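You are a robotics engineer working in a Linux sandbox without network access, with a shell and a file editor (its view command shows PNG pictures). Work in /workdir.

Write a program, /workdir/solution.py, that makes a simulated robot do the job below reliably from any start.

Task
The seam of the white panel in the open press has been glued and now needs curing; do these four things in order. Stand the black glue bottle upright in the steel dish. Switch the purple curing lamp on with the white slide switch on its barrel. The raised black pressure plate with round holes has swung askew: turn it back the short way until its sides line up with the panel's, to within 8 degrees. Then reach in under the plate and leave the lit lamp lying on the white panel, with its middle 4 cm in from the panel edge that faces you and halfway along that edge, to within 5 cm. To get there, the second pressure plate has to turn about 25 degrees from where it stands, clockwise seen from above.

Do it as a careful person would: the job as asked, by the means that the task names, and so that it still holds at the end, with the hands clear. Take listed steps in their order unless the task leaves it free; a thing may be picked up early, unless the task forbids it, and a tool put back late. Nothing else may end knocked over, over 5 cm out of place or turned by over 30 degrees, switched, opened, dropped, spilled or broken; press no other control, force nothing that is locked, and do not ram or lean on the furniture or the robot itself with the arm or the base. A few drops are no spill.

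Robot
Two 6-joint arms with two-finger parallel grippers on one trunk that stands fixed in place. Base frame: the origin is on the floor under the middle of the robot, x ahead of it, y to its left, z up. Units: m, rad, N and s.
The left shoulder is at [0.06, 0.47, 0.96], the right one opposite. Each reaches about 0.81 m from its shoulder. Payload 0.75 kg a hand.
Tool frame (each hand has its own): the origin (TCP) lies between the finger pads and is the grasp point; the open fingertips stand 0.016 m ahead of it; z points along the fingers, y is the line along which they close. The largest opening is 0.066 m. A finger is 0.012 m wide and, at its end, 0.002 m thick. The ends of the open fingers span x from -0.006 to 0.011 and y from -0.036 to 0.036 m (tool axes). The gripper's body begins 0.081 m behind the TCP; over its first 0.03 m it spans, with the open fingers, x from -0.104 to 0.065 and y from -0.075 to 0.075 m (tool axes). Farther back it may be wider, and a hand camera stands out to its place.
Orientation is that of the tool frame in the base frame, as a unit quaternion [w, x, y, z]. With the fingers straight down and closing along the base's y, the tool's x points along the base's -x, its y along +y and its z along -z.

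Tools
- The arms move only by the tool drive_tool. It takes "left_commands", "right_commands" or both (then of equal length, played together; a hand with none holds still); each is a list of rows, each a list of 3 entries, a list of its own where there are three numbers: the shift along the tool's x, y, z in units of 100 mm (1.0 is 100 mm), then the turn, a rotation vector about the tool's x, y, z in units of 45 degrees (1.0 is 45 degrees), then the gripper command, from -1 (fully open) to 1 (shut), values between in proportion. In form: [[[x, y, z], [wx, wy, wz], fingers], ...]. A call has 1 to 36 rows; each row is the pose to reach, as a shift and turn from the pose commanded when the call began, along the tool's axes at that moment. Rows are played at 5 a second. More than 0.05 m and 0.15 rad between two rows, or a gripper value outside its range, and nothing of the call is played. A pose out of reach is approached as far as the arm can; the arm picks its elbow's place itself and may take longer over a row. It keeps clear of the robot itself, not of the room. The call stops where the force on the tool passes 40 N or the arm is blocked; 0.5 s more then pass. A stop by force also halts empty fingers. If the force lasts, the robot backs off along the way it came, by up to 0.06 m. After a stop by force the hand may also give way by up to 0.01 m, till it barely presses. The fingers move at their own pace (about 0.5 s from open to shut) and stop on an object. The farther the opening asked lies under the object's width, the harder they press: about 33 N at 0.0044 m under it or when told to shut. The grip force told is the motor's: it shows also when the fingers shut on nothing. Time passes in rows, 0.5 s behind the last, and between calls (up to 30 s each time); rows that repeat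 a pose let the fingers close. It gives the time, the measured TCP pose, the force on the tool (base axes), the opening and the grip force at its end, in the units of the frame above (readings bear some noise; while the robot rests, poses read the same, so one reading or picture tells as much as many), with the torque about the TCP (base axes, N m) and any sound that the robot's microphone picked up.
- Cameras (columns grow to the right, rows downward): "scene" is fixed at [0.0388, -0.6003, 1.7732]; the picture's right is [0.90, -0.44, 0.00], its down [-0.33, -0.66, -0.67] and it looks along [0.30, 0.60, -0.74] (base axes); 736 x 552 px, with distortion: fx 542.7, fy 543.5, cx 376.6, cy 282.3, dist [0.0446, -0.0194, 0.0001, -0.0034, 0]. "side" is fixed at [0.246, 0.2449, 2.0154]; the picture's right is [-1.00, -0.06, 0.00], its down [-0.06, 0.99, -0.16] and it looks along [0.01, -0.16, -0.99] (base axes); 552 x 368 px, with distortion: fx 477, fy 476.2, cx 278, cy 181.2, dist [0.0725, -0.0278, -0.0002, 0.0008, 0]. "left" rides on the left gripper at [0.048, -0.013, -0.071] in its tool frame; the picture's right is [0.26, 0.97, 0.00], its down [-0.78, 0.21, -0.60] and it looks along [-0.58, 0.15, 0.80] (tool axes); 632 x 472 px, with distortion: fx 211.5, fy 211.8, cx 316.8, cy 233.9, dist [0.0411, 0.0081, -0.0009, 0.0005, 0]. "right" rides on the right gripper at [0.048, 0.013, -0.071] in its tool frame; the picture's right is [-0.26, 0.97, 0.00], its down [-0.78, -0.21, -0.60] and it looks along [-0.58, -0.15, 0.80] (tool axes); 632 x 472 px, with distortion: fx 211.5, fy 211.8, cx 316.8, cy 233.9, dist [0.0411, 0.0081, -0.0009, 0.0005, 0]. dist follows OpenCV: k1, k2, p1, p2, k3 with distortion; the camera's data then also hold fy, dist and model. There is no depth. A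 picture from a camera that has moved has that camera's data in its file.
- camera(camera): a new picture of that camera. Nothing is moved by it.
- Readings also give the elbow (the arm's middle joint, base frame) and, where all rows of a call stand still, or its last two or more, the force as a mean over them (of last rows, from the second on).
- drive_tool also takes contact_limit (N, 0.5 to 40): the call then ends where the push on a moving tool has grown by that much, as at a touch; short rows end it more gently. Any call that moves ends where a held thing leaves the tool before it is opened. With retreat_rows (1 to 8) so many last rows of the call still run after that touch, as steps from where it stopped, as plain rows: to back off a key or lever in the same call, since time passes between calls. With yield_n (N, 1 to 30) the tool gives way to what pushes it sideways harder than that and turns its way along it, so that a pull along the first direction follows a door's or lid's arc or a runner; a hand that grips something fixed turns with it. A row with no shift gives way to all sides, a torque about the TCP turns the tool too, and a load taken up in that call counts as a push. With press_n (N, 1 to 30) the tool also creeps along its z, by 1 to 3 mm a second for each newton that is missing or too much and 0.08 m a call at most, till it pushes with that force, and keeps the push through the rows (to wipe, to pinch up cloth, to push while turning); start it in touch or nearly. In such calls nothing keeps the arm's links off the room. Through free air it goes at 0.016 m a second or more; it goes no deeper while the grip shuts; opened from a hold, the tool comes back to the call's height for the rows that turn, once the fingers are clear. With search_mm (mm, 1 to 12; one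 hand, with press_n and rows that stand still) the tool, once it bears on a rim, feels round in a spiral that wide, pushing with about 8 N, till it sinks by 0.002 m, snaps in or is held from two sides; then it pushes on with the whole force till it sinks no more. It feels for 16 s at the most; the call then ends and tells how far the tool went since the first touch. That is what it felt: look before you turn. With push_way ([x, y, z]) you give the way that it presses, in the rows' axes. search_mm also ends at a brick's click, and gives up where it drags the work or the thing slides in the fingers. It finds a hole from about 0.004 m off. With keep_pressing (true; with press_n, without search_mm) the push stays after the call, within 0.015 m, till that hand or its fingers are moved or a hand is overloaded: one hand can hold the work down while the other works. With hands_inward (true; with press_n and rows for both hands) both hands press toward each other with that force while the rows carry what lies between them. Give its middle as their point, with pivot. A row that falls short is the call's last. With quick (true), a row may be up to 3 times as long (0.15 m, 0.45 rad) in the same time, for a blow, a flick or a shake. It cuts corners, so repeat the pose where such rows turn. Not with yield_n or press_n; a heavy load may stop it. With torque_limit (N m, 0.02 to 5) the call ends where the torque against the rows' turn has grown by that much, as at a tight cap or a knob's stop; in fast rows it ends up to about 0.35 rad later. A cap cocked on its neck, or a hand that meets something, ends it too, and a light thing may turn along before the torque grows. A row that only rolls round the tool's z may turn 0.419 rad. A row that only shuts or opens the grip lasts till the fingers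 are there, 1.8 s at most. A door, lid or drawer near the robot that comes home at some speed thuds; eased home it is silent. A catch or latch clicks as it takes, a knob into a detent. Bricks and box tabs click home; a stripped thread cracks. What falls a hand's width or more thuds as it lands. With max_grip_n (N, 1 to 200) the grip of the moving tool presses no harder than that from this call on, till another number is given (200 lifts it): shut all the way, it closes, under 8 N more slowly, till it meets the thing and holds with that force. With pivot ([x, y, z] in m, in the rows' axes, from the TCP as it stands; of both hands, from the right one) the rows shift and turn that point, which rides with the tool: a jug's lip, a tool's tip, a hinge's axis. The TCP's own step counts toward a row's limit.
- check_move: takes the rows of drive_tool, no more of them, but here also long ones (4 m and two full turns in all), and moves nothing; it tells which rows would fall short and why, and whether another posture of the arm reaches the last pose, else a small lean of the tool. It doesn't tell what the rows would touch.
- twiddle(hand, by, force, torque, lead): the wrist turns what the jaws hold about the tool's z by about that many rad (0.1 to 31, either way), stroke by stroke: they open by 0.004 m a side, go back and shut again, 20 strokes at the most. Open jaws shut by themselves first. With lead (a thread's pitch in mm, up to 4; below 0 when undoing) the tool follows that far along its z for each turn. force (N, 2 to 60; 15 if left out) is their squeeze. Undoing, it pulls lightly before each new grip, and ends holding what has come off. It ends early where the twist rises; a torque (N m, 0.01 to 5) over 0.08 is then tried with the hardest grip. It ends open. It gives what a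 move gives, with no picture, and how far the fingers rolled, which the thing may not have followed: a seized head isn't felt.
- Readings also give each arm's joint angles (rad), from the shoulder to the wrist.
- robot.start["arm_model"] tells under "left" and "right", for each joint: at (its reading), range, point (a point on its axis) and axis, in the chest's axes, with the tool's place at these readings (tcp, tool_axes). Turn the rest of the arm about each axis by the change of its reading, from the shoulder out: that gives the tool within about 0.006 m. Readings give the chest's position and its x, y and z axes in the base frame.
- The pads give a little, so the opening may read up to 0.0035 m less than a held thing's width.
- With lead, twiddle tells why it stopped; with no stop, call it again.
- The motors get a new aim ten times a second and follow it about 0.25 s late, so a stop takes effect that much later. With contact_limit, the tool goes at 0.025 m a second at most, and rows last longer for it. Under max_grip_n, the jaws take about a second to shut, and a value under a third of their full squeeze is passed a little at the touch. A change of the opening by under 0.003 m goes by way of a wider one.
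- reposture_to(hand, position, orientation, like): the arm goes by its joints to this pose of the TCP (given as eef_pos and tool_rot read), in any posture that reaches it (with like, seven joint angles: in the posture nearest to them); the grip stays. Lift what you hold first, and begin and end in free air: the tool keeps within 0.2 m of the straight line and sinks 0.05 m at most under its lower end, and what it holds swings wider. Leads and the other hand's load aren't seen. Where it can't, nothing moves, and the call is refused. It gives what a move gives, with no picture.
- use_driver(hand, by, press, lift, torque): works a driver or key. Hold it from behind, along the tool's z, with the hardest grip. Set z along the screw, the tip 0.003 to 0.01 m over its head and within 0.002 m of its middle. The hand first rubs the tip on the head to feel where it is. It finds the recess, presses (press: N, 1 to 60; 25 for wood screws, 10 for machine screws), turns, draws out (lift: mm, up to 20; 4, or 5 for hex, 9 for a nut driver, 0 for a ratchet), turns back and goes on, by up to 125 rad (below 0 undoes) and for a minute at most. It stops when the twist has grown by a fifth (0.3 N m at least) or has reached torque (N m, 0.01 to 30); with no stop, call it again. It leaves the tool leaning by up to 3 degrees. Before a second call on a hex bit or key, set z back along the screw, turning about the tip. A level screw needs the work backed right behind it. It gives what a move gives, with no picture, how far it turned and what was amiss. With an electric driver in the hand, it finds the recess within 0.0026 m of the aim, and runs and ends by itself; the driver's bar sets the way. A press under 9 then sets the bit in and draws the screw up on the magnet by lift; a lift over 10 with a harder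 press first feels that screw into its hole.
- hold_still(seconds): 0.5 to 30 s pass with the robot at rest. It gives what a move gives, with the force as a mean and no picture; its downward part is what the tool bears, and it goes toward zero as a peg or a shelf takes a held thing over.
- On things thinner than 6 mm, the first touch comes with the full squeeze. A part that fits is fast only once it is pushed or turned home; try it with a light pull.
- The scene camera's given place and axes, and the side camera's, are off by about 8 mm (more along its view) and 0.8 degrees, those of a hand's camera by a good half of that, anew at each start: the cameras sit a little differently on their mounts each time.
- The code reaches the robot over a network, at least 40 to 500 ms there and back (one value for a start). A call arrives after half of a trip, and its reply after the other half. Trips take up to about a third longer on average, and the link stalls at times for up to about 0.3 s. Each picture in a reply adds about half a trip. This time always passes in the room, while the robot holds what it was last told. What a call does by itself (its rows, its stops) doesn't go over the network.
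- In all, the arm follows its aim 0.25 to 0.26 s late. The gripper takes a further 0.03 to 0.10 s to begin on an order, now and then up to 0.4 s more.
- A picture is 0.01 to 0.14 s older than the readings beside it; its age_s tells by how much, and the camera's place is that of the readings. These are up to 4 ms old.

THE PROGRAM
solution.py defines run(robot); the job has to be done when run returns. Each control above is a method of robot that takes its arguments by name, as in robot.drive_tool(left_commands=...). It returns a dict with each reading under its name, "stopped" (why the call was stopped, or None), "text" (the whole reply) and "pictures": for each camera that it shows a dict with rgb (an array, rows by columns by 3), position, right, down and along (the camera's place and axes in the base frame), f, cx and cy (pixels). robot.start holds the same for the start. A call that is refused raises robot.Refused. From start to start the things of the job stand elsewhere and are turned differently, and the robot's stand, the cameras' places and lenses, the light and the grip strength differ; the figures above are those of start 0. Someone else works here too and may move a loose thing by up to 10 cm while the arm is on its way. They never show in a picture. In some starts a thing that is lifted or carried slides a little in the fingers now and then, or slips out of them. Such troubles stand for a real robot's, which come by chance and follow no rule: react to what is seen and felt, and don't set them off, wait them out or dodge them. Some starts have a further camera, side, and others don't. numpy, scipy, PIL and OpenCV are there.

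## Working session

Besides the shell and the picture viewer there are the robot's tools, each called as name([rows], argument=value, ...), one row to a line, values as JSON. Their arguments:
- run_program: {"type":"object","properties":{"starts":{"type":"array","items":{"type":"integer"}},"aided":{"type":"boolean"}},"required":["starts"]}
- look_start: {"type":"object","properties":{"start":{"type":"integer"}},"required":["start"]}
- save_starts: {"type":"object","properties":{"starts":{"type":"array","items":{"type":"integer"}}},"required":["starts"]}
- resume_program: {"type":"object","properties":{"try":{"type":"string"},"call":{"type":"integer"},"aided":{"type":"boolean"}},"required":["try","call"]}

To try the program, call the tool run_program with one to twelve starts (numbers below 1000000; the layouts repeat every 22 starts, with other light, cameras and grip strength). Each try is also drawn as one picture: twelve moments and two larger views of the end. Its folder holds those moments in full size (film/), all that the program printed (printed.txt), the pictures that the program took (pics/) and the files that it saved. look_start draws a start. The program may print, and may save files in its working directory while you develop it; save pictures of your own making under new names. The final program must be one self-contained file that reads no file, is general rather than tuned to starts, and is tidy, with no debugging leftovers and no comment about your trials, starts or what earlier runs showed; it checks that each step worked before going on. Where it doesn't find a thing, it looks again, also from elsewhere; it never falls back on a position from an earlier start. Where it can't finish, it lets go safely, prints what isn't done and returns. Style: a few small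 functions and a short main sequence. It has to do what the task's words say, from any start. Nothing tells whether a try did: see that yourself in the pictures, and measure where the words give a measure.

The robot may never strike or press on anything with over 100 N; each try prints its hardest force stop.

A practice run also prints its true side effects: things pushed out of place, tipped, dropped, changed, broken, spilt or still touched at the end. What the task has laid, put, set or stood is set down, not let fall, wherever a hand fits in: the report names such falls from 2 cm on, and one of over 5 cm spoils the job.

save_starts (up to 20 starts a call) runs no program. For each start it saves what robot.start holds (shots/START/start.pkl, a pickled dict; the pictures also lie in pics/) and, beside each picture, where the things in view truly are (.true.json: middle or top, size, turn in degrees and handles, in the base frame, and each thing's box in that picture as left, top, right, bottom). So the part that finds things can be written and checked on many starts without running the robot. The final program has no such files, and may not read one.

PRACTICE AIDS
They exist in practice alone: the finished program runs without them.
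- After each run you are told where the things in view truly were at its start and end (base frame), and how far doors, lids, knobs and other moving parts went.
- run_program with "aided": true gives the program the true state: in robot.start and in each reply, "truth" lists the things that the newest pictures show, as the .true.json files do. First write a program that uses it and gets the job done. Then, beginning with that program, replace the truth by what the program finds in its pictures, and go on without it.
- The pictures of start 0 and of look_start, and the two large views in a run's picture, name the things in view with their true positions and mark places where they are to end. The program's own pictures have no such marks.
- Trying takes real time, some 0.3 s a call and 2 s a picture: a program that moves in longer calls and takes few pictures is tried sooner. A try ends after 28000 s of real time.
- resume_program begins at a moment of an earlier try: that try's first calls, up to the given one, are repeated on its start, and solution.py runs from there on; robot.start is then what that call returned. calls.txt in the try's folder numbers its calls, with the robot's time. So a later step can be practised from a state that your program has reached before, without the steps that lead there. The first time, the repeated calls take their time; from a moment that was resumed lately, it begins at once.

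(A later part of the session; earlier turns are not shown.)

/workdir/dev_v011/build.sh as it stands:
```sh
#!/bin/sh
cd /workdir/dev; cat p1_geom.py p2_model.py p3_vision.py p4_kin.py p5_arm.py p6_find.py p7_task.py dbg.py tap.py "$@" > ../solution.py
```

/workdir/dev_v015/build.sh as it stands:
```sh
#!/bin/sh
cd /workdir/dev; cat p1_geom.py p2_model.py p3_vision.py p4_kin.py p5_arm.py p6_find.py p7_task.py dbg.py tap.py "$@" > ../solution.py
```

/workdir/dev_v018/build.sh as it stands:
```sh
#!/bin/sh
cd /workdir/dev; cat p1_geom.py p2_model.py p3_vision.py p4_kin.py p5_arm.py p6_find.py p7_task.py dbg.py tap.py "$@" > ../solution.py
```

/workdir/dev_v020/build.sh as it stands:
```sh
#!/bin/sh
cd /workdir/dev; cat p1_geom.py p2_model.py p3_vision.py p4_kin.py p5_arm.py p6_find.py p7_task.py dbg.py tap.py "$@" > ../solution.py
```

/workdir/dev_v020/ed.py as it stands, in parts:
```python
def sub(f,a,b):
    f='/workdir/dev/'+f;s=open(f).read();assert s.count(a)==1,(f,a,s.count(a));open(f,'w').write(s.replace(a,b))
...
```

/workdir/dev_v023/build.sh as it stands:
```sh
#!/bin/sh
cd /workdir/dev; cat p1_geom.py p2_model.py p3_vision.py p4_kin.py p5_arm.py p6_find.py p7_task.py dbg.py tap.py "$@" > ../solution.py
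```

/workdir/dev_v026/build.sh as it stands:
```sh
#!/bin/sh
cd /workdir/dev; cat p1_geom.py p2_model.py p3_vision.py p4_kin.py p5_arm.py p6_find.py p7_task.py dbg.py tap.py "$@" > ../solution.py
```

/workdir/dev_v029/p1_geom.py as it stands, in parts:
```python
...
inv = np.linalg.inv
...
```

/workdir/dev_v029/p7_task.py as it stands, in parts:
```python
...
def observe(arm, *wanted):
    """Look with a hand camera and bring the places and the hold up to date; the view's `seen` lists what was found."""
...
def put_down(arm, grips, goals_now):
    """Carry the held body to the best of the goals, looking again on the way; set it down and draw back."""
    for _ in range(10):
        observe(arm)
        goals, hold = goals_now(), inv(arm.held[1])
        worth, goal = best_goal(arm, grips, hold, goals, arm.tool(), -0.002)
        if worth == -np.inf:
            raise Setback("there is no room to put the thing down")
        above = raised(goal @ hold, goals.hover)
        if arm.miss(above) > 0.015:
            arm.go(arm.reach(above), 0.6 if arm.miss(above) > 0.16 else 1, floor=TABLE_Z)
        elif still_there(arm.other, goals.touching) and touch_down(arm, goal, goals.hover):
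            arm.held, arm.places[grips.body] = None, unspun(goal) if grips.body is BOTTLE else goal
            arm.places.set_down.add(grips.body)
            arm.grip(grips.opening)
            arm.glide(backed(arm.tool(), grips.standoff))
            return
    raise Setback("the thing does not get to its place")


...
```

```bash
cd /workdir/dev && cat p5_arm.py
```

```text
# ---------------------------------------------------------------- the arms

OPEN, AMPLE, WIDTHS = 0.066, 0.03, {BOTTLE: 0.045, LAMP: 0.024}
RANDOM, JOINT_SCALE = np.random.default_rng(0), np.array([0.25, 0.3, 0.25, 0.4, 0.3, 0.4])
FRICTION = np.array([0.002, 0.011, 0.007, 0.003, 0.004, 0.004])
ERROR_SPREAD = np.diag([0.03, 0.025, 0.025, 0.06, 0.03, 0.035, 0.014, 0.014]) ** 2
DRIFT_SPREAD = ERROR_SPREAD * [1, 1, 1, 1, 1, 1, 0, 0]
MOUNT_SPREAD = np.diag([0.004, 0.004, 0.008, 0.005, 0.005, 0.005]) ** 2
# In the order tried: the margin kept, the number of random waypoints, and how freely a held thing may sway.
ROUTE_TRIES = [(0.029, 0, 0.1), (0.029, 400, 0.1), (0.02, 600, 0.25), (0.02, 400, 1),
               (0.02, 400, np.inf), (0.014, 600, np.inf), (0.008, 1000, np.inf), (0.003, 1000, np.inf)]


class Setback(Exception):
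    """A step did not go as planned and has to be looked at again."""


class NoWay(Setback):
    """No clear move was found; nothing has moved."""


def gap(points, scene):
    """Least distance from each set of points to a list of (body, pose)."""
    flat = points.reshape(-1, 3)
    distances = [SOLID.get(body, body).distance(apply(inv(frame), flat), AMPLE) for body, frame in scene]
    return np.min(distances, 0).reshape(points.shape[:2]).min(1)


def seen_from(camera, scene):
    to_camera = inv(camera)
    return [(body, to_camera @ frame) for body, frame in scene]


def raised(frames, height):
    return pose(height * UP) @ frames


def backed(tools, distance):
    return tools @ pose((0, 0, -distance))


def shortest_way(nodes, passable):
    """Waypoints from the first node to the second: a chain of short passable legs, then straightened. None if none."""
    costs, checked = cdist(nodes / JOINT_SCALE, nodes / JOINT_SCALE) ** 2 + 0.02, set()
    for _ in range(150):
        after, way = dijkstra(costs, indices=1, return_predecessors=True)[1], [0]
        while after[way[-1]] >= 0:
            way.append(after[way[-1]])
        if way[-1] != 1:
            return None
        legs = set(zip(way, way[1:])) - checked
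        blocked = [(a, b) for a, b in legs if not passable(nodes[a], nodes[b])]
        checked |= legs - set(blocked)
        for a, b in blocked:
            costs[a, b] = costs[b, a] = np.inf
        if not blocked:
            result = [way.pop(0)]
            while way:
                shortcuts = (k for k in range(len(way) - 1, 0, -1) if passable(nodes[result[-1]], nodes[way[k]]))
                way = way[next(shortcuts, 0):]
                result.append(way.pop(0))
            return list(nodes[result])


class Arm:
    """One arm. Its poses are true ones in the press's frame; `places` maps each known body to its pose there.

    `errors` holds what the joint readings are off by, then how far the robot's base is from its assumed place.
    """

    def __init__(self, robot, name, places):
        self.robot, self.name, self.places, self.side = robot, name, places, 1 if name == "left" else -1
        self.errors, self.spread, self.calibrated = np.zeros(8), ERROR_SPREAD, False
        self.fingers, self.held, self.other, self.trail, self.failed = OPEN, None, None, np.zeros((0, 6)), []
        self.read(robot.start)
        self.command, self.slack, self.friction = self.reading, np.zeros(6), FRICTION
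        self.mount = self.calibrated_mount(View(robot.start["pictures"][name]))

    def read(self, reply):
        """Take over a reply's readings: the six joints that move, in the left arm's sense, the opening and the load."""
        mirror = -self.side
        self.reading = np.delete(reply[self.name + "_joint angles"], 2) * [mirror, 1, 1, mirror, 1, mirror]
        self.opening, self.load = reply[self.name + "_opening"], reply[self.name + "_contact_force"][2]

    def base(self, errors):
        return flat_pose(*errors[6:8]) @ self.places[STAND]

    @property
    def shoulder(self):
        return self.base(self.errors) @ pose(SHOULDER * [1, self.side, 1])

    @property
    def joints(self):
        return self.reading + self.errors[:6]

    def tool(self, joints=None):
        return self.shoulder @ links(self.joints if joints is None else joints)[2]

    def reach(self, tools):
        return solve(inv(self.shoulder) @ tools)

    def bodies(self):
        """The arm's bodies and the held thing with their poses, the two fingers first."""
        upper, fore, tool = self.shoulder @ np.array(links(self.joints))
        on_tool = hand_parts(self.opening) + ([self.held] if self.held else [])
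        return [(body, tool @ frame) for body, frame in on_tool] + [(FOREARM, fore), (UPPER_ARM, upper)]

    def calibrated_mount(self, view):
        """The hand camera's pose on the tool, corrected by where it shows the fingers."""
        stated, fingers = inv(self.tool()) @ self.places[STAND] @ view.pose, hand_parts(self.opening)[:2]

        def layout(x):
            return seen_from(stated @ small_pose(x), fingers)

        return stated @ small_pose(search_fit(view, layout, 2, np.zeros(6), MOUNT_SPREAD)[0])

    def look(self):
        """Take a picture, and correct the arm's errors by where it shows the press and the robot's stand.

        The view is not `trusted` if most of a long outline that it should show is not there.
        """
        view = View(self.robot.camera(camera=self.name)["pictures"][self.name])
        near = seen_from(self.mount, hand_parts(self.opening)[:2] + ([self.held] if self.held else []))
        rest = [item for item in self.places.items() if item[0] not in (PRESS, STAND, PLATE)] + self.other.bodies()

        def layout(x):
            camera = self.base(x) @ pose(SHOULDER * [1, self.side, 1]) @ links(self.reading + x[:6])[2] @ self.mount
            fixed = [(PRESS, np.eye(4)), (STAND, self.base(x)), (PLATE, self.places[PLATE] @ spin(2, x[8]))]
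            return seen_from(camera, fixed + rest) + near

        prior = np.r_[self.errors, 0]
        best = search_fit(view, layout, 3, prior, block_diag(self.spread, 0.03 ** 2), 60 if self.calibrated else 200)
        if best[3] < 0.72:
            bolder = search_fit(view, layout, 3, prior, block_diag(self.spread + 0.3 * DRIFT_SPREAD, 0.06 ** 2))
            best = bolder if bolder[3] > max(best[3] + 0.1, 0.58) else best
        if best[3] < 0.72 and best[2] > 150 * best[3]:
            afresh = search_fit(view, layout, 3, 0 * prior, block_diag(ERROR_SPREAD, 0.06 ** 2), 200)
            best = afresh if afresh[2] > max(best[2] + 35, 100) and afresh[3] > max(best[3] + 0.1, 0.65) else best
        x, spread, found, share = best
        before = self.tool()
        if found > 30 and share > 0.52 if self.calibrated else found > 80 and share > 0.58:
            self.errors, self.spread, self.calibrated = x[:8], spread[:8, :8] + 0.002 * DRIFT_SPREAD, True
        view.pose, view.hiders = self.tool() @ self.mount, self.bodies()[:2] + self.other.bodies()
        view.trusted = self.calibrated and (share > 0.46 or found <= 75 * share)
        debug("look", self, view, before, found, share)
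        return view

    def clearance(self, joints, opening=None, held=None, touching=(), floor=None):
        """Free space around the arm in each posture; being near a joint's limit counts as being near a body.

        Fingers and the held thing may meet the bodies in `touching`, and a support at height `floor`;
        only they may enter a hollow.
        """
        frames, held = np.array(links(joints)), held or self.held
        wrist_out = np.linalg.norm(frames[2, :, :2, 3] - HAND * frames[2, :, :2, 2], axis=1)
        result = np.minimum(0.1 * np.minimum(joints - LOWEST, HIGHEST - joints).min(1), wrist_out - 0.1)
        result = np.where(result > 0, result, -1.0)
        grasping = hand_parts(self.opening if opening is None else opening)[:2] + ([held] if held else [])
        tips = np.vstack([apply(frame, body.skin) for body, frame in grasping])
        scene = [item for item in self.places.items() if not held or item[0] is not held[0]] + self.other.bodies()
        untouched, valid = [item for item in scene if item[0] not in touching], np.flatnonzero(result > 0)
        filled = [(FILLED.get(body, body), frame) for body, frame in scene]
        for some in (valid[first:first + 200] for first in range(0, len(valid), 200)):
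            upper, fore, tool = self.shoulder @ frames[:, some]
            soft = apply(tool, tips)
            if held:
                result[some] = np.minimum(result[some], (tool @ held[1])[:, 0, 3] - TABLE_EDGE - 0.005)
            if floor is not None:
                soft[..., 2][(soft[..., 2] > floor - 0.008) & (soft[..., 2] < floor + AMPLE)] = floor + AMPLE
            hard = np.hstack([apply(tool, PALM.skin), apply(tool, LENS.skin),
                              apply(fore, FOREARM.skin), apply(upper, UPPER_ARM.skin)])
            result[some] = np.min([result[some], gap(hard, filled), gap(soft, untouched)], 0)
        return result

    def room(self, *tools, **contact):
        """The least clearance over several arrays of tool poses that are passed in turn."""
        joints = self.reach(np.array(tools))
        steady = (abs(np.diff(joints, axis=0)) < 0.8).all((0, 2))
        return np.where(steady, np.min([self.clearance(some, **contact) for some in joints], 0), -1.0)

    def drive(self, commands):
        """Play commanded postures as rows."""
        steps = inv(links(self.command)[2]) @ links(np.array(commands))[2]
        grip = 1 - 2 * self.fingers / OPEN
        rows = [[(10 * six[:3]).tolist(), (six[3:] * 4 / np.pi).tolist(), grip] for six in map(pose_vector, steps)]
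        try:
            reply = self.robot.drive_tool(**{self.name + "_commands": rows})
        except self.robot.Refused as refusal:
            raise Setback(f"a move of the {self.name} arm was refused: {refusal}")
        self.read(reply)
        self.other.read(reply)
        self.command = commands[-1]
        if reply["stopped"]:
            self.command, self.slack = self.reading, np.zeros(6)
            raise Setback(f"the {self.name} arm was stopped: {reply['stopped']}")

    def follow(self, path, pace):
        """Move through postures, each joint's command leading by the friction that holds it back.

        A thing is carried in short calls, and the move ends early if the opening shows that it has slid.
        """
        lead, commands = self.command - self.joints - self.friction * self.slack, [self.command]
        for before, after in zip([self.joints, *path], path):
            self.slack = np.clip(self.slack + (after - before) / 0.001, -1, 1)
            commands.append(after + lead + self.friction * self.slack)
        tools = links(np.array(commands))[2]
        turns = Rotation.from_matrix(np.swapaxes(tools[:-1, :3, :3], 1, 2) @ tools[1:, :3, :3]).magnitude()
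        shifts = np.linalg.norm(np.diff(tools[:, :3, 3], axis=0), axis=1)
        lengths = np.max([shifts, 0.3 * turns, 0.3 * abs(np.diff(commands, axis=0)).max(1)], 0)
        self.spread = self.spread + 0.02 * min(lengths.sum(), 1) * DRIFT_SPREAD
        along = np.r_[0, np.cumsum(lengths / pace)]
        marks = np.linspace(0, along[-1], int(along[-1]) + 2)[1:]
        rows = np.transpose([np.interp(marks, along, joint) for joint in np.transpose(commands)])
        opening, count = self.opening, 4 if self.held else 24
        for first in range(0, len(rows), count):
            self.drive(rows[first:first + count])
            if self.held and abs(self.opening - opening) > 0.003:
                break

    def glide(self, tool, pace=0.012):
        """Move the tool along a straight line."""
        start = self.tool()
        shift, turn = np.split(pose_vector(inv(start) @ tool), 2)
        path = self.reach(np.array([start @ pose(shift * part, turn * part) for part in np.linspace(0.1, 1, 10)]))
        if not (abs(np.diff(np.vstack([self.joints, path]), axis=0)) < 0.3).all():
            raise Setback(f"the {self.name} arm cannot follow a straight line there")
        self.follow(path, pace)

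    def miss(self, tool):
        """How far the tool is from a pose, a turn counting by its effect a hand's length away."""
        return np.linalg.norm(pose_vector(inv(self.tool()) @ tool) * [1, 1, 1, 0.1, 0.1, 0.1])

    def settle(self, tool, tolerance=0.002):
        """Glide to a pose and work off what is left of the way, learning the joints' friction; ease off at a touch."""
        free = self.command
        for count in range(5):
            if self.miss(tool) < tolerance:
                break
            slack, start = self.slack, self.joints
            self.glide(tool)
            resting = self.load > 10.5
            if (resting or count > 1) and self.miss(tool) > 0.008:
                self.drive(np.linspace(self.command, free, 8))
                raise Setback(f"the {self.name} hand has met something")
            if resting:
                self.glide(raised(self.tool(), 0.0015))
                break
            turned_back = (slack * self.slack < -0.9) & ((self.joints - start) * self.slack > 0.001)
            short = (self.reach(tool) - self.joints) * self.slack
            self.friction = np.clip(self.friction + 0.35 * turned_back * short, 0.3 * FRICTION, 1.6 * FRICTION)
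        debug("settle", self, tool, count)

    def press_down(self, tool, force, beyond):
        """Creep down through a pose until the tool stalls and bears a force beyond the joints' friction.

        Gives the last command before the touch, or None if there was no touch.
        """
        friction, free, stalls = 6.0, self.command, 0
        while (height := (self.tool() - tool)[2, 3]) > -beyond:
            self.glide(raised(tool, height - 0.004))
            if height - (self.tool() - tool)[2, 3] > 0.002 and self.load < friction + force:
                friction, free, stalls = np.clip(self.load, 4, 9), self.command, 0
            else:
                stalls += 1
            if stalls and self.load > friction + force or stalls > 7:
                debug("down", self, tool[:3, 3], self.load / 1000)
                return free

    def inch(self, way, distance):
        """Work along a straight line in short steps, against whatever holds the tool back."""
        start = self.tool()
        for _ in range(8):
            covered = (self.tool() - start)[:3, 3] @ way
            if covered < distance - 0.001:
                self.glide(pose(way * min(covered + 0.005, distance)) @ start)

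    def grip(self, opening):
        if opening != self.fingers:
            self.fingers = opening
            self.drive([self.command] * 4)

    def has_hold_of(self, body):
        return abs(self.opening - WIDTHS[body]) < 0.009

    def waypoints(self, start, goal, count):
        """Random postures between two others: half scattered in the joints, half in the tool's place and heading."""
        def between(step, scatter, groups):
            shares = RANDOM.uniform(-0.3, 1.3, (count, 3)).clip(0, 1)[:, groups]
            return shares * step + RANDOM.normal(size=shares.shape) * scatter * RANDOM.uniform(0.1, 1.5, (count, 1))

        first, last = self.tool(start), self.tool(goal)
        step = np.r_[(last - first)[:3, 3], pose_vector(last @ inv(first))[3:]]
        steps = between(step, [0.05, 0.06, 0.03, 0.08, 0.08, 0.4], [0, 0, 1, 2, 2, 2])
        tools = np.tile(first, (count, 1, 1))
        tools[:, :3, :3] = Rotation.from_rotvec(steps[:, 3:]).as_matrix() @ first[:3, :3]
        tools[:, :3, 3] += steps[:, :3]
        return RANDOM.permutation(np.vstack([self.reach(tools), start + between(goal - start, JOINT_SCALE, [0] * 6)]))

    def route(self, start, goal, tries=ROUTE_TRIES, **contact):
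        """Postures along a clear way between two others, as roomy as can be found, a held thing kept level and low."""
        ends, held = np.array([start, goal]), contact.get("held") or self.held
        if np.isnan(ends).any():
            raise NoWay(f"out of the {self.name} arm's reach")
        end_tools, end_room = self.tool(ends), self.clearance(ends, **contact)[:, None]

        def clear(joints, margin, sway):
            tools = self.tool(joints)
            away = np.nan_to_num(np.linalg.norm(tools[:, :3, 3] - end_tools[:, None, :3, 3], axis=2))
            needed = np.minimum(margin, (np.maximum(end_room, -0.03) - 0.003 + 5 * margin * away).min(0))
            result = self.clearance(joints, **contact) > needed
            if held:
                result &= tools[:, 2, 3] < end_tools[:, 2, 3].max() + 0.02 + 0.2 * sway
                least = (end_tools @ held[1])[:, 2, 2].min() - (sway if held[0] is LAMP else 0.06)
                result &= (tools @ held[1])[:, 2, 2] > least
            return result

        def line(a, b, margin):
            return np.linspace(a, b, int(abs((b - a) / JOINT_SCALE).max() / max(margin, 0.008) / 8) + 3)

        for margin, count, sway in tries:
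            nodes = np.vstack([self.trail, self.waypoints(start, goal, count)]) if count else ends[:0]
            nodes = np.vstack([ends, nodes[clear(nodes, margin, sway)][:500] if count else nodes])
            way = shortest_way(nodes, lambda a, b: clear(line(a, b, margin)[1:-1], margin, sway).all())
            if way:
                debug("route", self, margin, way)
                self.trail = np.vstack(way + [self.trail])[:60]
                return np.vstack([line(a, b, 0.01) for a, b in zip(way, way[1:])])
        raise NoWay(f"no free way for the {self.name} arm")

    def go(self, goal, share=1.0, **contact):
        """Move toward a posture by a clear way, slowly where it is narrow."""
        way = self.route(self.joints, goal, **contact)
        way = way[:int(share * len(way))]
        self.follow(way, np.maximum(0.7 * self.clearance(way, **contact), 0.009))

    def park(self):
        """Draw the arm back from the press."""
        home = HOME * [self.side, 1, 1, 1, 1, 1]
        if abs(self.joints - home).max() > 0.15:
            self.go(home)
```

```bash
cd /workdir/dev && cat p6_find.py && cat sim.py
```

```text
# ---------------------------------------------------------------- finding things

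PLATE_ASKEW, CONVINCING = np.radians(25), 28


def choices(*values):
    """Every combination of the values, one array for each list."""
    return np.array(list(itertools.product(*values)), float).T


def fit_press(view, hiders, skew):
    """Search a picture for the press: quality of the fit, pose in the base frame, turn of the plate.

    `skew` is the angle by which the camera's stated axes are likely to be off.
    """
    still = seen_from(view.pose, [item for item in hiders if item[0] is not LENS])
    spread = np.diag([0.025, 0.025, 0.015, 0.04, 0.006, 0.006, 0.009, skew, skew, skew]) ** 2

    def layout(x):
        base = small_pose(x[4:]) @ inv(view.pose)
        press = base @ flat_pose(x[0], x[1], 0, x[2])
        return [(PRESS, press), (PLATE, press @ spin(2, x[3])), (STAND, base)] + still

    tried, fits = [], []
    for ahead, left in choices(np.arange(0.45, 0.72, 0.065), np.arange(-0.33, 0.3, 0.065)).T:
        anchor = np.r_[ahead, left, 0, PLATE_ASKEW, np.zeros(6)]
        step, score = rough_fit(Match(view, layout, 2, anchor), spread, 8)
        tried.append((score, anchor + step))
    for _, x in sorted(tried, key=lambda item: -item[0])[:4]:
        prior = np.r_[x[:2], 0, PLATE_ASKEW, np.zeros(6)]
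        x, left_open, _, _ = fine_fit(view, layout, 2, x, prior, spread, (10, 8, 6, 4))
        x += rough_fit(Match(view, layout, 3, x), left_open)[0]
        x, _, found, share = fine_fit(view, layout, 3, x, prior, spread)
        fits.append((found * (share - 0.4), flat_pose(x[0], x[1], 0, x[2]), x[3]))
    return max(fits, key=lambda fit: fit[0])


def locate(view, body, frame, leeway, scene, inner=np.eye(4)):
    """Fit a body that sits at `inner` in a frame whose likely error along and about its axes is `leeway`.

    Gives the body's pose and the evidence for it: outline points on edges less those that miss.
    """
    start, others = inv(view.pose) @ frame, seen_from(view.pose, scene)

    def layout(x):
        return [(body, start @ small_pose(x) @ inner)] + others

    x, _, found, share = search_fit(view, layout, 1, np.zeros(6), np.diag(leeway) ** 2, 25)
    return frame @ small_pose(x) @ inner, found * (2 - 1 / max(share, 0.1))


def shades(view, image, body, frame, scene):
    """The median of an image over each part of a body in a view; NaN for the parts it does not show."""
    scene = seen_from(view.pose, [(body, frame)] + scene)
    pixels = view.pixels(apply(scene[0][1], body.skin))
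    corners = np.clip([pixels.min(0), pixels.max(0)], 0, np.subtract(view.size, 1))
    pixels = np.random.default_rng(0).uniform(*corners, (2000, 2))
    label, values = first_hits(scene, view.rays(pixels))[2], sample(image, pixels[None])[0]
    by_part = [values[label == part] for part in range(len(body.parts))]
    return [np.median(some) if len(some) > 8 else np.nan for some in by_part]


def flat_poses(xs, ys, height, yaws):
    x, y, yaw = choices(xs, ys, yaws)
    frames = spin(2, yaw)
    frames[:, :3, 3] = np.c_[x, y, np.full(len(x), height)]
    return frames


def headings(count):
    return np.arange(count) * 2 * np.pi / count


def table_lattice(pitch, turns):
    """Poses all over the free part of the table."""
    frames = flat_poses(np.arange(-0.27, 0.12, pitch), np.arange(-0.4, 0.44, pitch), TABLE_Z, headings(turns))
    return frames[PRESS.distance(frames[:, :3, 3] + 0.04 * UP, AMPLE) > 0.01]


def levelled(frame, height):
    return flat_pose(frame[0, 3], frame[1, 3], height, yaw_of(frame))


def find_dish(view, scene, last, _):
    """The dish's pose from a vote of fine edges along its rim and floor circles, or None."""
    x, y = np.mgrid[-0.36:0.2:0.002, -0.48:0.52:0.002]
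    ring = np.add.outer(np.arange(-44, 45), 1j * np.arange(-44, 45)) * 0.002
    detail, votes, shown = view.grey - cv2.GaussianBlur(view.grey, (0, 0), 3), 0, 0
    for radius, height in ((0.073, DISH_RIM), (0.063, DISH_FLOOR)):
        points = apply(inv(view.pose), np.dstack([x, y, np.full(x.shape, TABLE_Z + height)]))
        coarse = points[2::4, 2::4]
        free = first_hits(seen_from(view.pose, scene), coarse.reshape(-1, 3))[0].reshape(coarse.shape[:2]) > 1
        free = cv2.resize(cv2.erode(np.float32(free & view.shows(view.pixels(coarse))), None), x.shape[::-1])
        top = sample(detail, view.pixels(points))
        slope = (cv2.Sobel(top, -1, 0, 1) + 1j * cv2.Sobel(top, -1, 1, 0)) / 8
        weight = np.exp(-((abs(ring) - radius) / 0.002) ** 2)
        weight /= weight.sum()
        edges = free * slope ** 2 / (abs(slope) ** 2 + 1e-4)
        votes += fftconvolve(edges, weight * np.exp(-2j * np.angle(ring)), "same").real
        shown += fftconvolve(free, weight / 2, "same")
    votes *= ((x > -0.28) & (abs(y - 0.01) < 0.43)) / np.sqrt(np.maximum(shown, 0.2))
    best = np.argmax(votes)
    frame = flat_pose(x.flat[best], y.flat[best], TABLE_Z)
    debug("dish", votes.flat[best], frame[:2, 3], shown.flat[best])
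    return frame if votes.flat[best] > (0.56 if as_before(frame, last) else 0.68) else None


def as_before(frame, last, within=0.015):
    return last is not None and np.linalg.norm((frame - last)[:3, 3]) < within


def tipped(x, z, slope):
    """The pose of a bottle that rests on its foot's edge at (x, 0, z), its axis rising along x at a slope."""
    return pose((x, 0, z), (0, np.pi / 2 - slope, 0)) @ pose((-0.023, 0, 0))


def bottle_searches(scene):
    """Lattices of spots with the way the bottle may rest at them: standing, lying, or leaning on the dish's rim."""
    standing, fallen = [(table_lattice(0.04, 1), np.eye(4))], [(table_lattice(0.04, 12), tipped(-0.06, 0, 0))]
    if DISH in dict(scene):
        spots = dict(scene)[DISH] @ spin(2, headings(16))
        standing.append((spots[::4], pose((0.02, 0, DISH_FLOOR))))
        leaning = (-0.06, 0), (-0.035, 0.22), (-0.005, 0.38), (0.022, 0.56), (0.04, 0.78)
        fallen += [(spots, tipped(x, DISH_FLOOR, slope)) for x, slope in leaning]
        fallen += [(spots, tipped(-0.076 - DISH_RIM / np.tan(slope), 0, slope)) for slope in (0.55, 0.8, 1.05)]
    return standing, fallen


def bottle_guesses(view, scene, searches):
    """The poses from some lattices at which the bottle's outline best lies on the picture's edges."""
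    def nudge(x):
        return flat_pose(x[0], x[1], 0, x[2])

    others, tried = seen_from(view.pose, scene), []
    for frames, inner in searches:
        middles = apply(inv(view.pose) @ frames @ inner, 0.06 * UP)[:, 0]
        for frame in frames[view.shows(view.pixels(middles), -20) & (first_hits(others, middles)[0] > 0.9)]:
            start = inv(view.pose) @ frame
            match = Match(view, lambda x: [(BOTTLE, start @ nudge(x) @ inner)] + others, 1, np.zeros(3))
            step, score = rough_fit(match, np.diag([0.018, 0.018, 0.12]) ** 2, 4)
            tried.append((score / (min(len(match.pixels), 200) + 30), frame @ nudge(step) @ inner))
    return [frame for _, frame in sorted(tried, key=lambda item: -item[0])[:7]]


def unspun(bottle):
    """A bottle's pose without its turn about its own axis."""
    foot, axis = bottle[:3, 3], bottle[:3, 2]
    if axis[2] > 0.97:
        return pose(foot)
    return flat_pose(*foot, np.arctan2(axis[1], axis[0])) @ spin(1, np.arccos(axis[2]))


def find_bottle(view, scene, last, widely):
    """The bottle's pose, near where it last was or else anywhere on the table, or None."""
    def best_of(guesses):
        fits = [(None, 1.5 * CONVINCING)]
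        for guess in guesses:
            centre, upright = pose(apply(guess, 0.06 * UP)[0]), guess[2, 2] > 0.97
            leeway = (0.007, 0.007, 0.003, 0.02, 0.02, 0.02) if upright else (0.007, 0.007, 0.004, 0.06, 0.06, 0.09)
            frame, evidence = locate(view, BOTTLE, centre, leeway, scene, inv(centre) @ guess)
            foot, _, shoulder, _, cap = shades(view, view.grey, BOTTLE, frame, scene)
            if shoulder < 0.65 and (foot < 0.72 if np.isnan(cap) else cap > shoulder + 0.12):
                fits.append((unspun(frame), evidence + 8 * upright + 16 * as_before(frame, last)))
        debug("bottle", len(guesses), sorted(round(fit[1]) for fit in fits[1:])[::-1])
        return max(fits, key=lambda fit: fit[1])[0]

    found = None if last is None else best_of([last])
    for searches in bottle_searches(scene) if widely else []:
        if found is None:
            found = best_of(bottle_guesses(view, scene, searches))
    return found


def purple_share(view, frames):
    """How much of the lamp's barrel would show purple at each pose, less the purple beyond its ends."""
    along = np.r_[np.linspace(-0.07, 0.035, 12), -0.095, 0.06]
    points = apply(inv(view.pose) @ frames, np.c_[along, 0 * along, 0 * along + 0.013])
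    return sample(view.purple, view.pixels(points)) @ np.r_[np.full(12, 1 / 12), -0.15, -0.15]


def switch_slide(view, lamp, scene):
    """How far the switch is slid, from 0 to 1, by where white shows on the purple barrel; NaN if it is hidden."""
    ends = [seen_from(view.pose, [(SWITCH, lamp @ flat_pose(SWITCH_OFF + slide, 0)), (LAMP, lamp)] + scene)
            for slide in (0, SWITCH_TRAVEL)]
    corners = view.pixels(np.vstack([apply(end[0][1], SWITCH.skin) for end in ends]))
    pixels = np.random.default_rng(0).uniform(corners.min(0), corners.max(0), (1500, 2))
    off, on = (first_hits(end, view.rays(pixels))[2] for end in ends)
    telling = (np.minimum(off, on) == 0) & (np.maximum(off, on) == 100) & view.shows(pixels)
    if telling.mean() * np.ptp(corners, axis=0).prod() < 100:
        return np.nan
    return ((sample(view.purple, pixels[None])[0] < 0.5) == (on == 0))[telling].mean()


def lamp_roll(view, lamp, scene):
    """The quarter turns about its length that bring the lamp's switch to the top; None if the view does not tell.

    A top face without the switch is either the side with the bright lettering or the one with the dark vents.
    """
    face = choices(np.arange(-0.04, 0.023, 0.001), np.arange(-0.003, 0.004, 0.001), [0.026]).T
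    marked, plain, switch = face[:, 0] < -0.02, abs(face[:, 0] + 0.007) < 0.006, face[:, 0] > 0
    points = apply(inv(view.pose) @ lamp, face)
    pixels = view.pixels(points)
    purple, grey = (sample(image, pixels[None])[0] for image in (view.purple, view.grey))
    shown = view.shows(pixels) & (first_hits(seen_from(view.pose, scene), points)[0] > 0.98)
    if not shown.all() or purple.mean() < 0.2:
        return None
    return 0 if purple[switch].mean() < 0.85 else np.sign(grey[marked].mean() - grey[plain].mean())


def find_lamp(view, scene, last, widely):
    """The lamp's pose, near where it last was or else anywhere on the table or the panel, or None."""
    def best_of(guesses):
        fits = []
        for guess in guesses:
            for end in (np.eye(4), flat_pose(-0.0365, 0, 0, np.pi)):
                frame, evidence = locate(view, LAMP, guess @ end, (0.008, 0.008, 0.004, 0.015, 0.015, 0.08), scene)
                barrel_is_purple = shades(view, view.purple, LAMP, frame, scene)[0] > 0.5
                tip_is_white = shades(view, view.grey, LAMP, frame, scene)[2] > 0.94
                if barrel_is_purple and not tip_is_white:
                    fits.append((levelled(frame, frame[2, 3]), evidence + 16 * as_before(frame, last)))
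        debug("lamp", sorted(round(fit[1]) for fit in fits)[::-1])
        frame, evidence = max(fits, key=lambda fit: fit[1], default=(None, 0))
        rivals = [rival + 12 for other, rival in fits if other[:3, 0] @ frame[:3, 0] < 0]
        return frame if evidence > max(rivals + [CONVINCING]) else None

    found = None if last is None else best_of([levelled(last, PANEL_Z if last[2, 3] > 0.9 else TABLE_Z)])
    across = np.arange(-0.14, 0.14, 0.012)
    for frames in (table_lattice(0.012, 30), flat_poses(across, across, PANEL_Z, headings(30))) if widely else []:
        if found is None:
            shares = np.concatenate([purple_share(view, some) for some in np.array_split(frames, 4)])
            found = best_of([frames[index] for index in np.argsort(-shares)[:4] if shares[index] > 0.4])
    return found


def find_plate(view, scene, last, _):
    """The pressure plate's pose, or None."""
    frame, evidence = locate(view, PLATE, last, (0.0015, 0.0015, 0.0015, 0.003, 0.003, 0.12), scene)
    debug("plate", evidence, frame)
    return spin(2, yaw_of(frame)) if evidence > 40 else None
# offline planning test with perfect perception
from mock import *
import types,os
g=load('p6_find.py','p7_task.py','dbg.py');globals().update(g)
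S=types.SimpleNamespace()
def observe(arm,*w):
    arm.calibrated=True
    for b,f in S.true.items():
        if b not in arm.places and b not in S.taken: arm.places[b]=f;arm.places.roll=int(os.environ.get('ROLL',0))
    if LAMP in arm.places: arm.places[LAMP]=levelled(arm.places[LAMP],.8 if arm.places[LAMP][2,3]<.9 else PANEL_Z)
    return types.SimpleNamespace(seen=list(FINDERS),trusted=True,pose=arm.tool()@arm.mount,slide=float(S.on))
def grip(s,o):
    if o==s.fingers: return
    s.fingers=o;s.drive([s.command]*4)
    if o==0:
        for b,w in((BOTTLE,.045),(LAMP,.024)):
            if b in s.places and b.distance(apply(inv(s.places[b]),s.tool()[:3,3]),.03)[0]<.002: s.opening=s.fingers=w;S.taken.add(b)
def press_down(s,t,e,l):
    s.glide(t);S.on=S.on or e>10;return s.command
def cm(s,v): return inv(s.tool())@s.places[STAND]@v.pose
g.update(observe=observe,fit_press=lambda *a:(100,inv(S.true[STAND]),np.radians(25)),FRICTION=np.full(6,1e-5))
Arm.grip=grip;Arm.press_down=press_down;Arm.calibrated_mount=cm
def one(n,jitter=None,verbose=False):
    rb=Mock(g,n%22);S.true=true_places(rb.start['truth']);S.taken=set();S.on=False;del LOG[:]
    if jitter: jitter(S.true)
    g['print']=lambda *a:say('PRINT',*a);t=time.time()
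    try: g['run'](rb)
    except Exception as e: say('PRINT crash',repr(e))
    L=[e[1] for e in LOG if e[0]=='say']
    if verbose: print('\n'.join(l for l in L if not l.startswith(('settle','push'))))
    print(n,f'{time.time()-t:.0f}s rows {rb.rows}',' '.join({'plan':lambda w:w[1][0]+w[2],'route':lambda w:'' if w[1]=='0.029' else '('+w[1][2:]+')','PRINT':lambda w:'|' if w[1]=='STEP' else ' '.join(w[1:])}[l.split()[0]](l.split()) for l in L if l.startswith(('plan','PRINT','route'))).replace('  ',' ')[:200],flush=True)
if __name__=='__main__':
    for n in map(int,sys.argv[1:]): one(n,verbose=len(sys.argv)==2)
```

```bash
cd /workdir/dev && export OMP_NUM_THREADS=1 OPENBLAS_NUM_THREADS=1 && python - <<'E'
from ed import *
sub('p7_task.py','''    """Carry the held body to the best of the goals, looking again on the way; set it down and draw back."""
    for _ in range(10):
        observe(arm)
        goals, hold = goals_now(), inv(arm.held[1])
        worth, goal''','''    """Carry the held body to the best of the goals, looking again on the way; set it down and draw back.

    The longer that takes, the more it costs to change the goal.
    """
    goal = np.eye(4)
    for count in range(10):
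        observe(arm)
        goals, hold = goals_now(), inv(arm.held[1])
        goals.costs = goals.costs + 0.02 * count * np.minimum(abs(goals.frames - goal).max((1, 2)), 0.1)
        worth, goal''')
E
(python sim.py 0 1 2 3 4 5 6 7 8 9 10 > s1.txt 2>&1 &  python sim.py 11 12 13 14 15 16 17 18 19 20 21 > s2.txt 2>&1; wait); cat s1.txt s2.txt
```

```text
0 13s rows 830 | | l33   | r20  | l30  | (02) r21  (02)  r16   | | | | |
1 18s rows 877 | | l16   | l-17 (02) r10 (02)  r27 | l30  | (02) r9 (02) | | | | |
2 40s rows 839 | | (02) l17  (02)   | r16 | r30  | (02) r10 (02) (02) (02) r11  (02) | | | | | 
3 13s rows 791 | | (02) l19    | l22 | l30  |  l5  r11  | | | | |
4 16s rows 950 | | l33   | l-31 (02) r8  (02) r30 | l30  | (02) r16 (02) | | | | |
5 9s rows 761 | | l32   | l-9 r10  r30 | l30 | (02) r16   | | | | |
6 18s rows 869 | | l13    | l-1000 (02) r15 (02) r27  | r30 | (02) r8  (02) | | | | | 
7 9s rows 738 | | l14    | r30 | r30  | r27  r16   | | | | | 
8 12s rows 731 | | l30   | r15  | l30  | r18  (02) r11 (02) | | | | |
9 14s rows 646 | | l30   | l-1000 r17  r30 | r30  | r16  | | | | |
10 16s rows 709 | | (02) l24  (02)   | r30 | l30  | r24  r11  | | | | | 
11 14s rows 861 | | (02) l19  (02)   | l-1000 r13 r27  | r30  | (02) r9  (02) | | | | | 
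12 14s rows 841 | | l33   | r13 | l30  | (02) r17 (02)   r16  | | | | |
13 18s rows 722 | | (02) l17  (02)   | r21  | r30 | (02) r26 (02)  r16   | | | | |
14 13s rows 774 | | l33   | r30  | l30  | (02) r28 (02)  r16  | | | | |
15 17s rows 833 | | l33   | r21  | l30  | (02) r17  (02)  (02) r16   | | | | | 
16 11s rows 897 | | l16    (02) | l-1000 r-3   r30 | l30  | r9   | | | | |
17 22s rows 800 | | l30   | l11  | l30  | (02) r6 (02)  (02) r16  | | | | |
18 7s rows 739 | | l5    | r20 | l30  | (02) r12  | | | | |
19 13s rows 611 | | l32    | r30 | r30 | (02) r17 | | | | |
20 9s rows 770 | | l8    | r30 | r30 | r14  r16  | | | | | 
21 10s rows 783 | | l30   | r25 | l30  | r26   r16  | | | | |
```

```bash
cd /workdir/dev && sh build.sh
```

```text
(no output)
```

run_program(starts=[88], aided=true)

```text
start 88: the program ran to its end; ended at 343 s after 215 calls; force stops 0; side effects: none; picture: runs/030_start88/film.png
truly, at the start (base frame, m): glue bottle middle [0.302, 0.158, 0.861], turned -55.0 degrees; kitting dish middle [0.42, 0.308, 0.821], turned 135.0 degrees; curing lamp switch middle [0.314, -0.14, 0.83], slid to 0.0 (shut 0.0, open 0.008); second pressure plate middle [0.504, -0.007, 1.109], turned to 25.0 degrees (shut 0.0, open 360.0); curing lamp middle [0.322, -0.14, 0.813], turned 178.0 degrees; finished cover panel middle [0.504, -0.007, 0.981], turned 0.0 degrees; lid middle [0.302, 0.158, 0.918], turned -55.0 degrees; second front lifting shoe middle [0.504, -0.147, 0.968], slid to -0.0 (shut 0.0, open 0.022); second back lifting shoe middle [0.504, 0.133, 0.968], slid to -0.0 (shut 0.0, open 0.022)
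truly, at the end (base frame, m): glue bottle middle [0.422, 0.306, 0.875], turned -30.0 degrees; kitting dish middle [0.42, 0.308, 0.821], turned 135.0 degrees; curing lamp switch middle [0.428, -0.009, 1.016], slid to 0.008 (shut 0.0, open 0.008); second pressure plate middle [0.504, -0.007, 1.109], turned to 0.1 degrees (shut 0.0, open 360.0); curing lamp middle [0.412, -0.008, 0.999], turned -1.0 degrees; finished cover panel middle [0.504, -0.007, 0.981], turned 0.0 degrees; lid middle [0.422, 0.306, 0.932], turned -30.0 degrees; second front lifting shoe middle [0.504, -0.147, 0.968], slid to -0.0 (shut 0.0, open 0.022); second back lifting shoe middle [0.504, 0.133, 0.968], slid to -0.0 (shut 0.0, open 0.022); second left lifting shoe middle [0.364, -0.007, 0.968], slid to -0.0 (shut 0.0, open 0.022); second press ram middle [0.502, -0.007, 1.217], slid to 0.11 (shut -0.008, open 0.11)
truly, parts that move: curing lamp switch slides from 0 (shut) to 8 (open) mm: 0 at the start, 0 to 8 on the way, 8 at the end; second pressure plate turns from 0 (shut) to 360 (open) degrees: 25 at the start, 0.1 to 25 on the way, 0.1 at the end; second front lifting shoe slides from 0 (shut) to 22 (open) mm: -0 at the start, -0 to -0 on the way, -0 at the end; second back lifting shoe slides from 0 (shut) to 22 (open) mm: -0 at the start, -0 to -0 on the way, -0 at the end; second left lifting shoe slides from 0 (shut) to 22 (open) mm: -0 at the start, -0 to -0 on the way, -0 at the end; second press ram slides from -8 (shut) to 110 (open) mm: 110 at the start, 110 to 110 on the way, 110 at the end; second turntable turns from 0 (shut) to 360 (open) degrees: 0 at the start, 0 to 0 on the way, -0 at the end
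Setback: the right arm was stopped: stopped in row 4 (right hand): the held thing left the tool; the commanded pose is now the measured one.
```

```bash
cd /workdir && ls runs/030_start88; grep -nE "PRINT|Setback|step|plan|down|grip" runs/030_start88/say.txt | cut -c1-170 | head -60
```

```text
calls.txt
film
film.png
log.pkl
pics
printed.txt
say.txt
solution.py
1:PRINT STEP finding the press
20:PRINT STEP standing the glue bottle in the dish
31:plan left 33 [-0.203  0.169  0.865] [-80.  40.   0.] to [-0.084  0.314  0.814] 36
52:grip 0.0451
83:down [ 3.5 -0.3 -1.2] 11
100:PRINT STEP switching the lamp on
108:plan right 20 [-0.197 -0.136  0.848] [  28.   50. -120.] to [-0.182 -0.132  0.801] 178
127:down [ 1.1  1.4 -0.9] 19
137:PRINT STEP lining the plate up with the panel
139:plan left 30 [-0.165  0.096  1.11 ] [-10.  10.  -0.] to [0. 0. 0.] 0
171:PRINT STEP laying the lamp on the panel
180:plan right 23 [-0.217 -0.133  0.822] [ -2.  75. 180.] to [-0.23 -0.2   0.8 ] -80
199:grip 0.0254
223:down [1.5 0.8 0.1] 16
237:plan right 16 [-0.239 -0.138  0.82 ] [-81.  44.   0.] to [-0.098  0.     0.986] 0
256:grip 0.0254
269:left_grip_force: 0.0
275:PRINT Setback: the right arm was stopped: stopped in row 4 (right hand): the held thing left the tool; the commanded pose is now the measured one.
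285:plan right 16 [-0.241 -0.132  0.823] [-81.  40.   0.] to [-0.098  0.     0.986] 0
302:grip 0.0254
321:down [0.8 0.5 0.1] 16
337:PRINT STEP finding the press
338:PRINT STEP standing the glue bottle in the dish
339:PRINT STEP switching the lamp on
340:PRINT STEP lining the plate up with the panel
341:PRINT STEP laying the lamp on the panel
```

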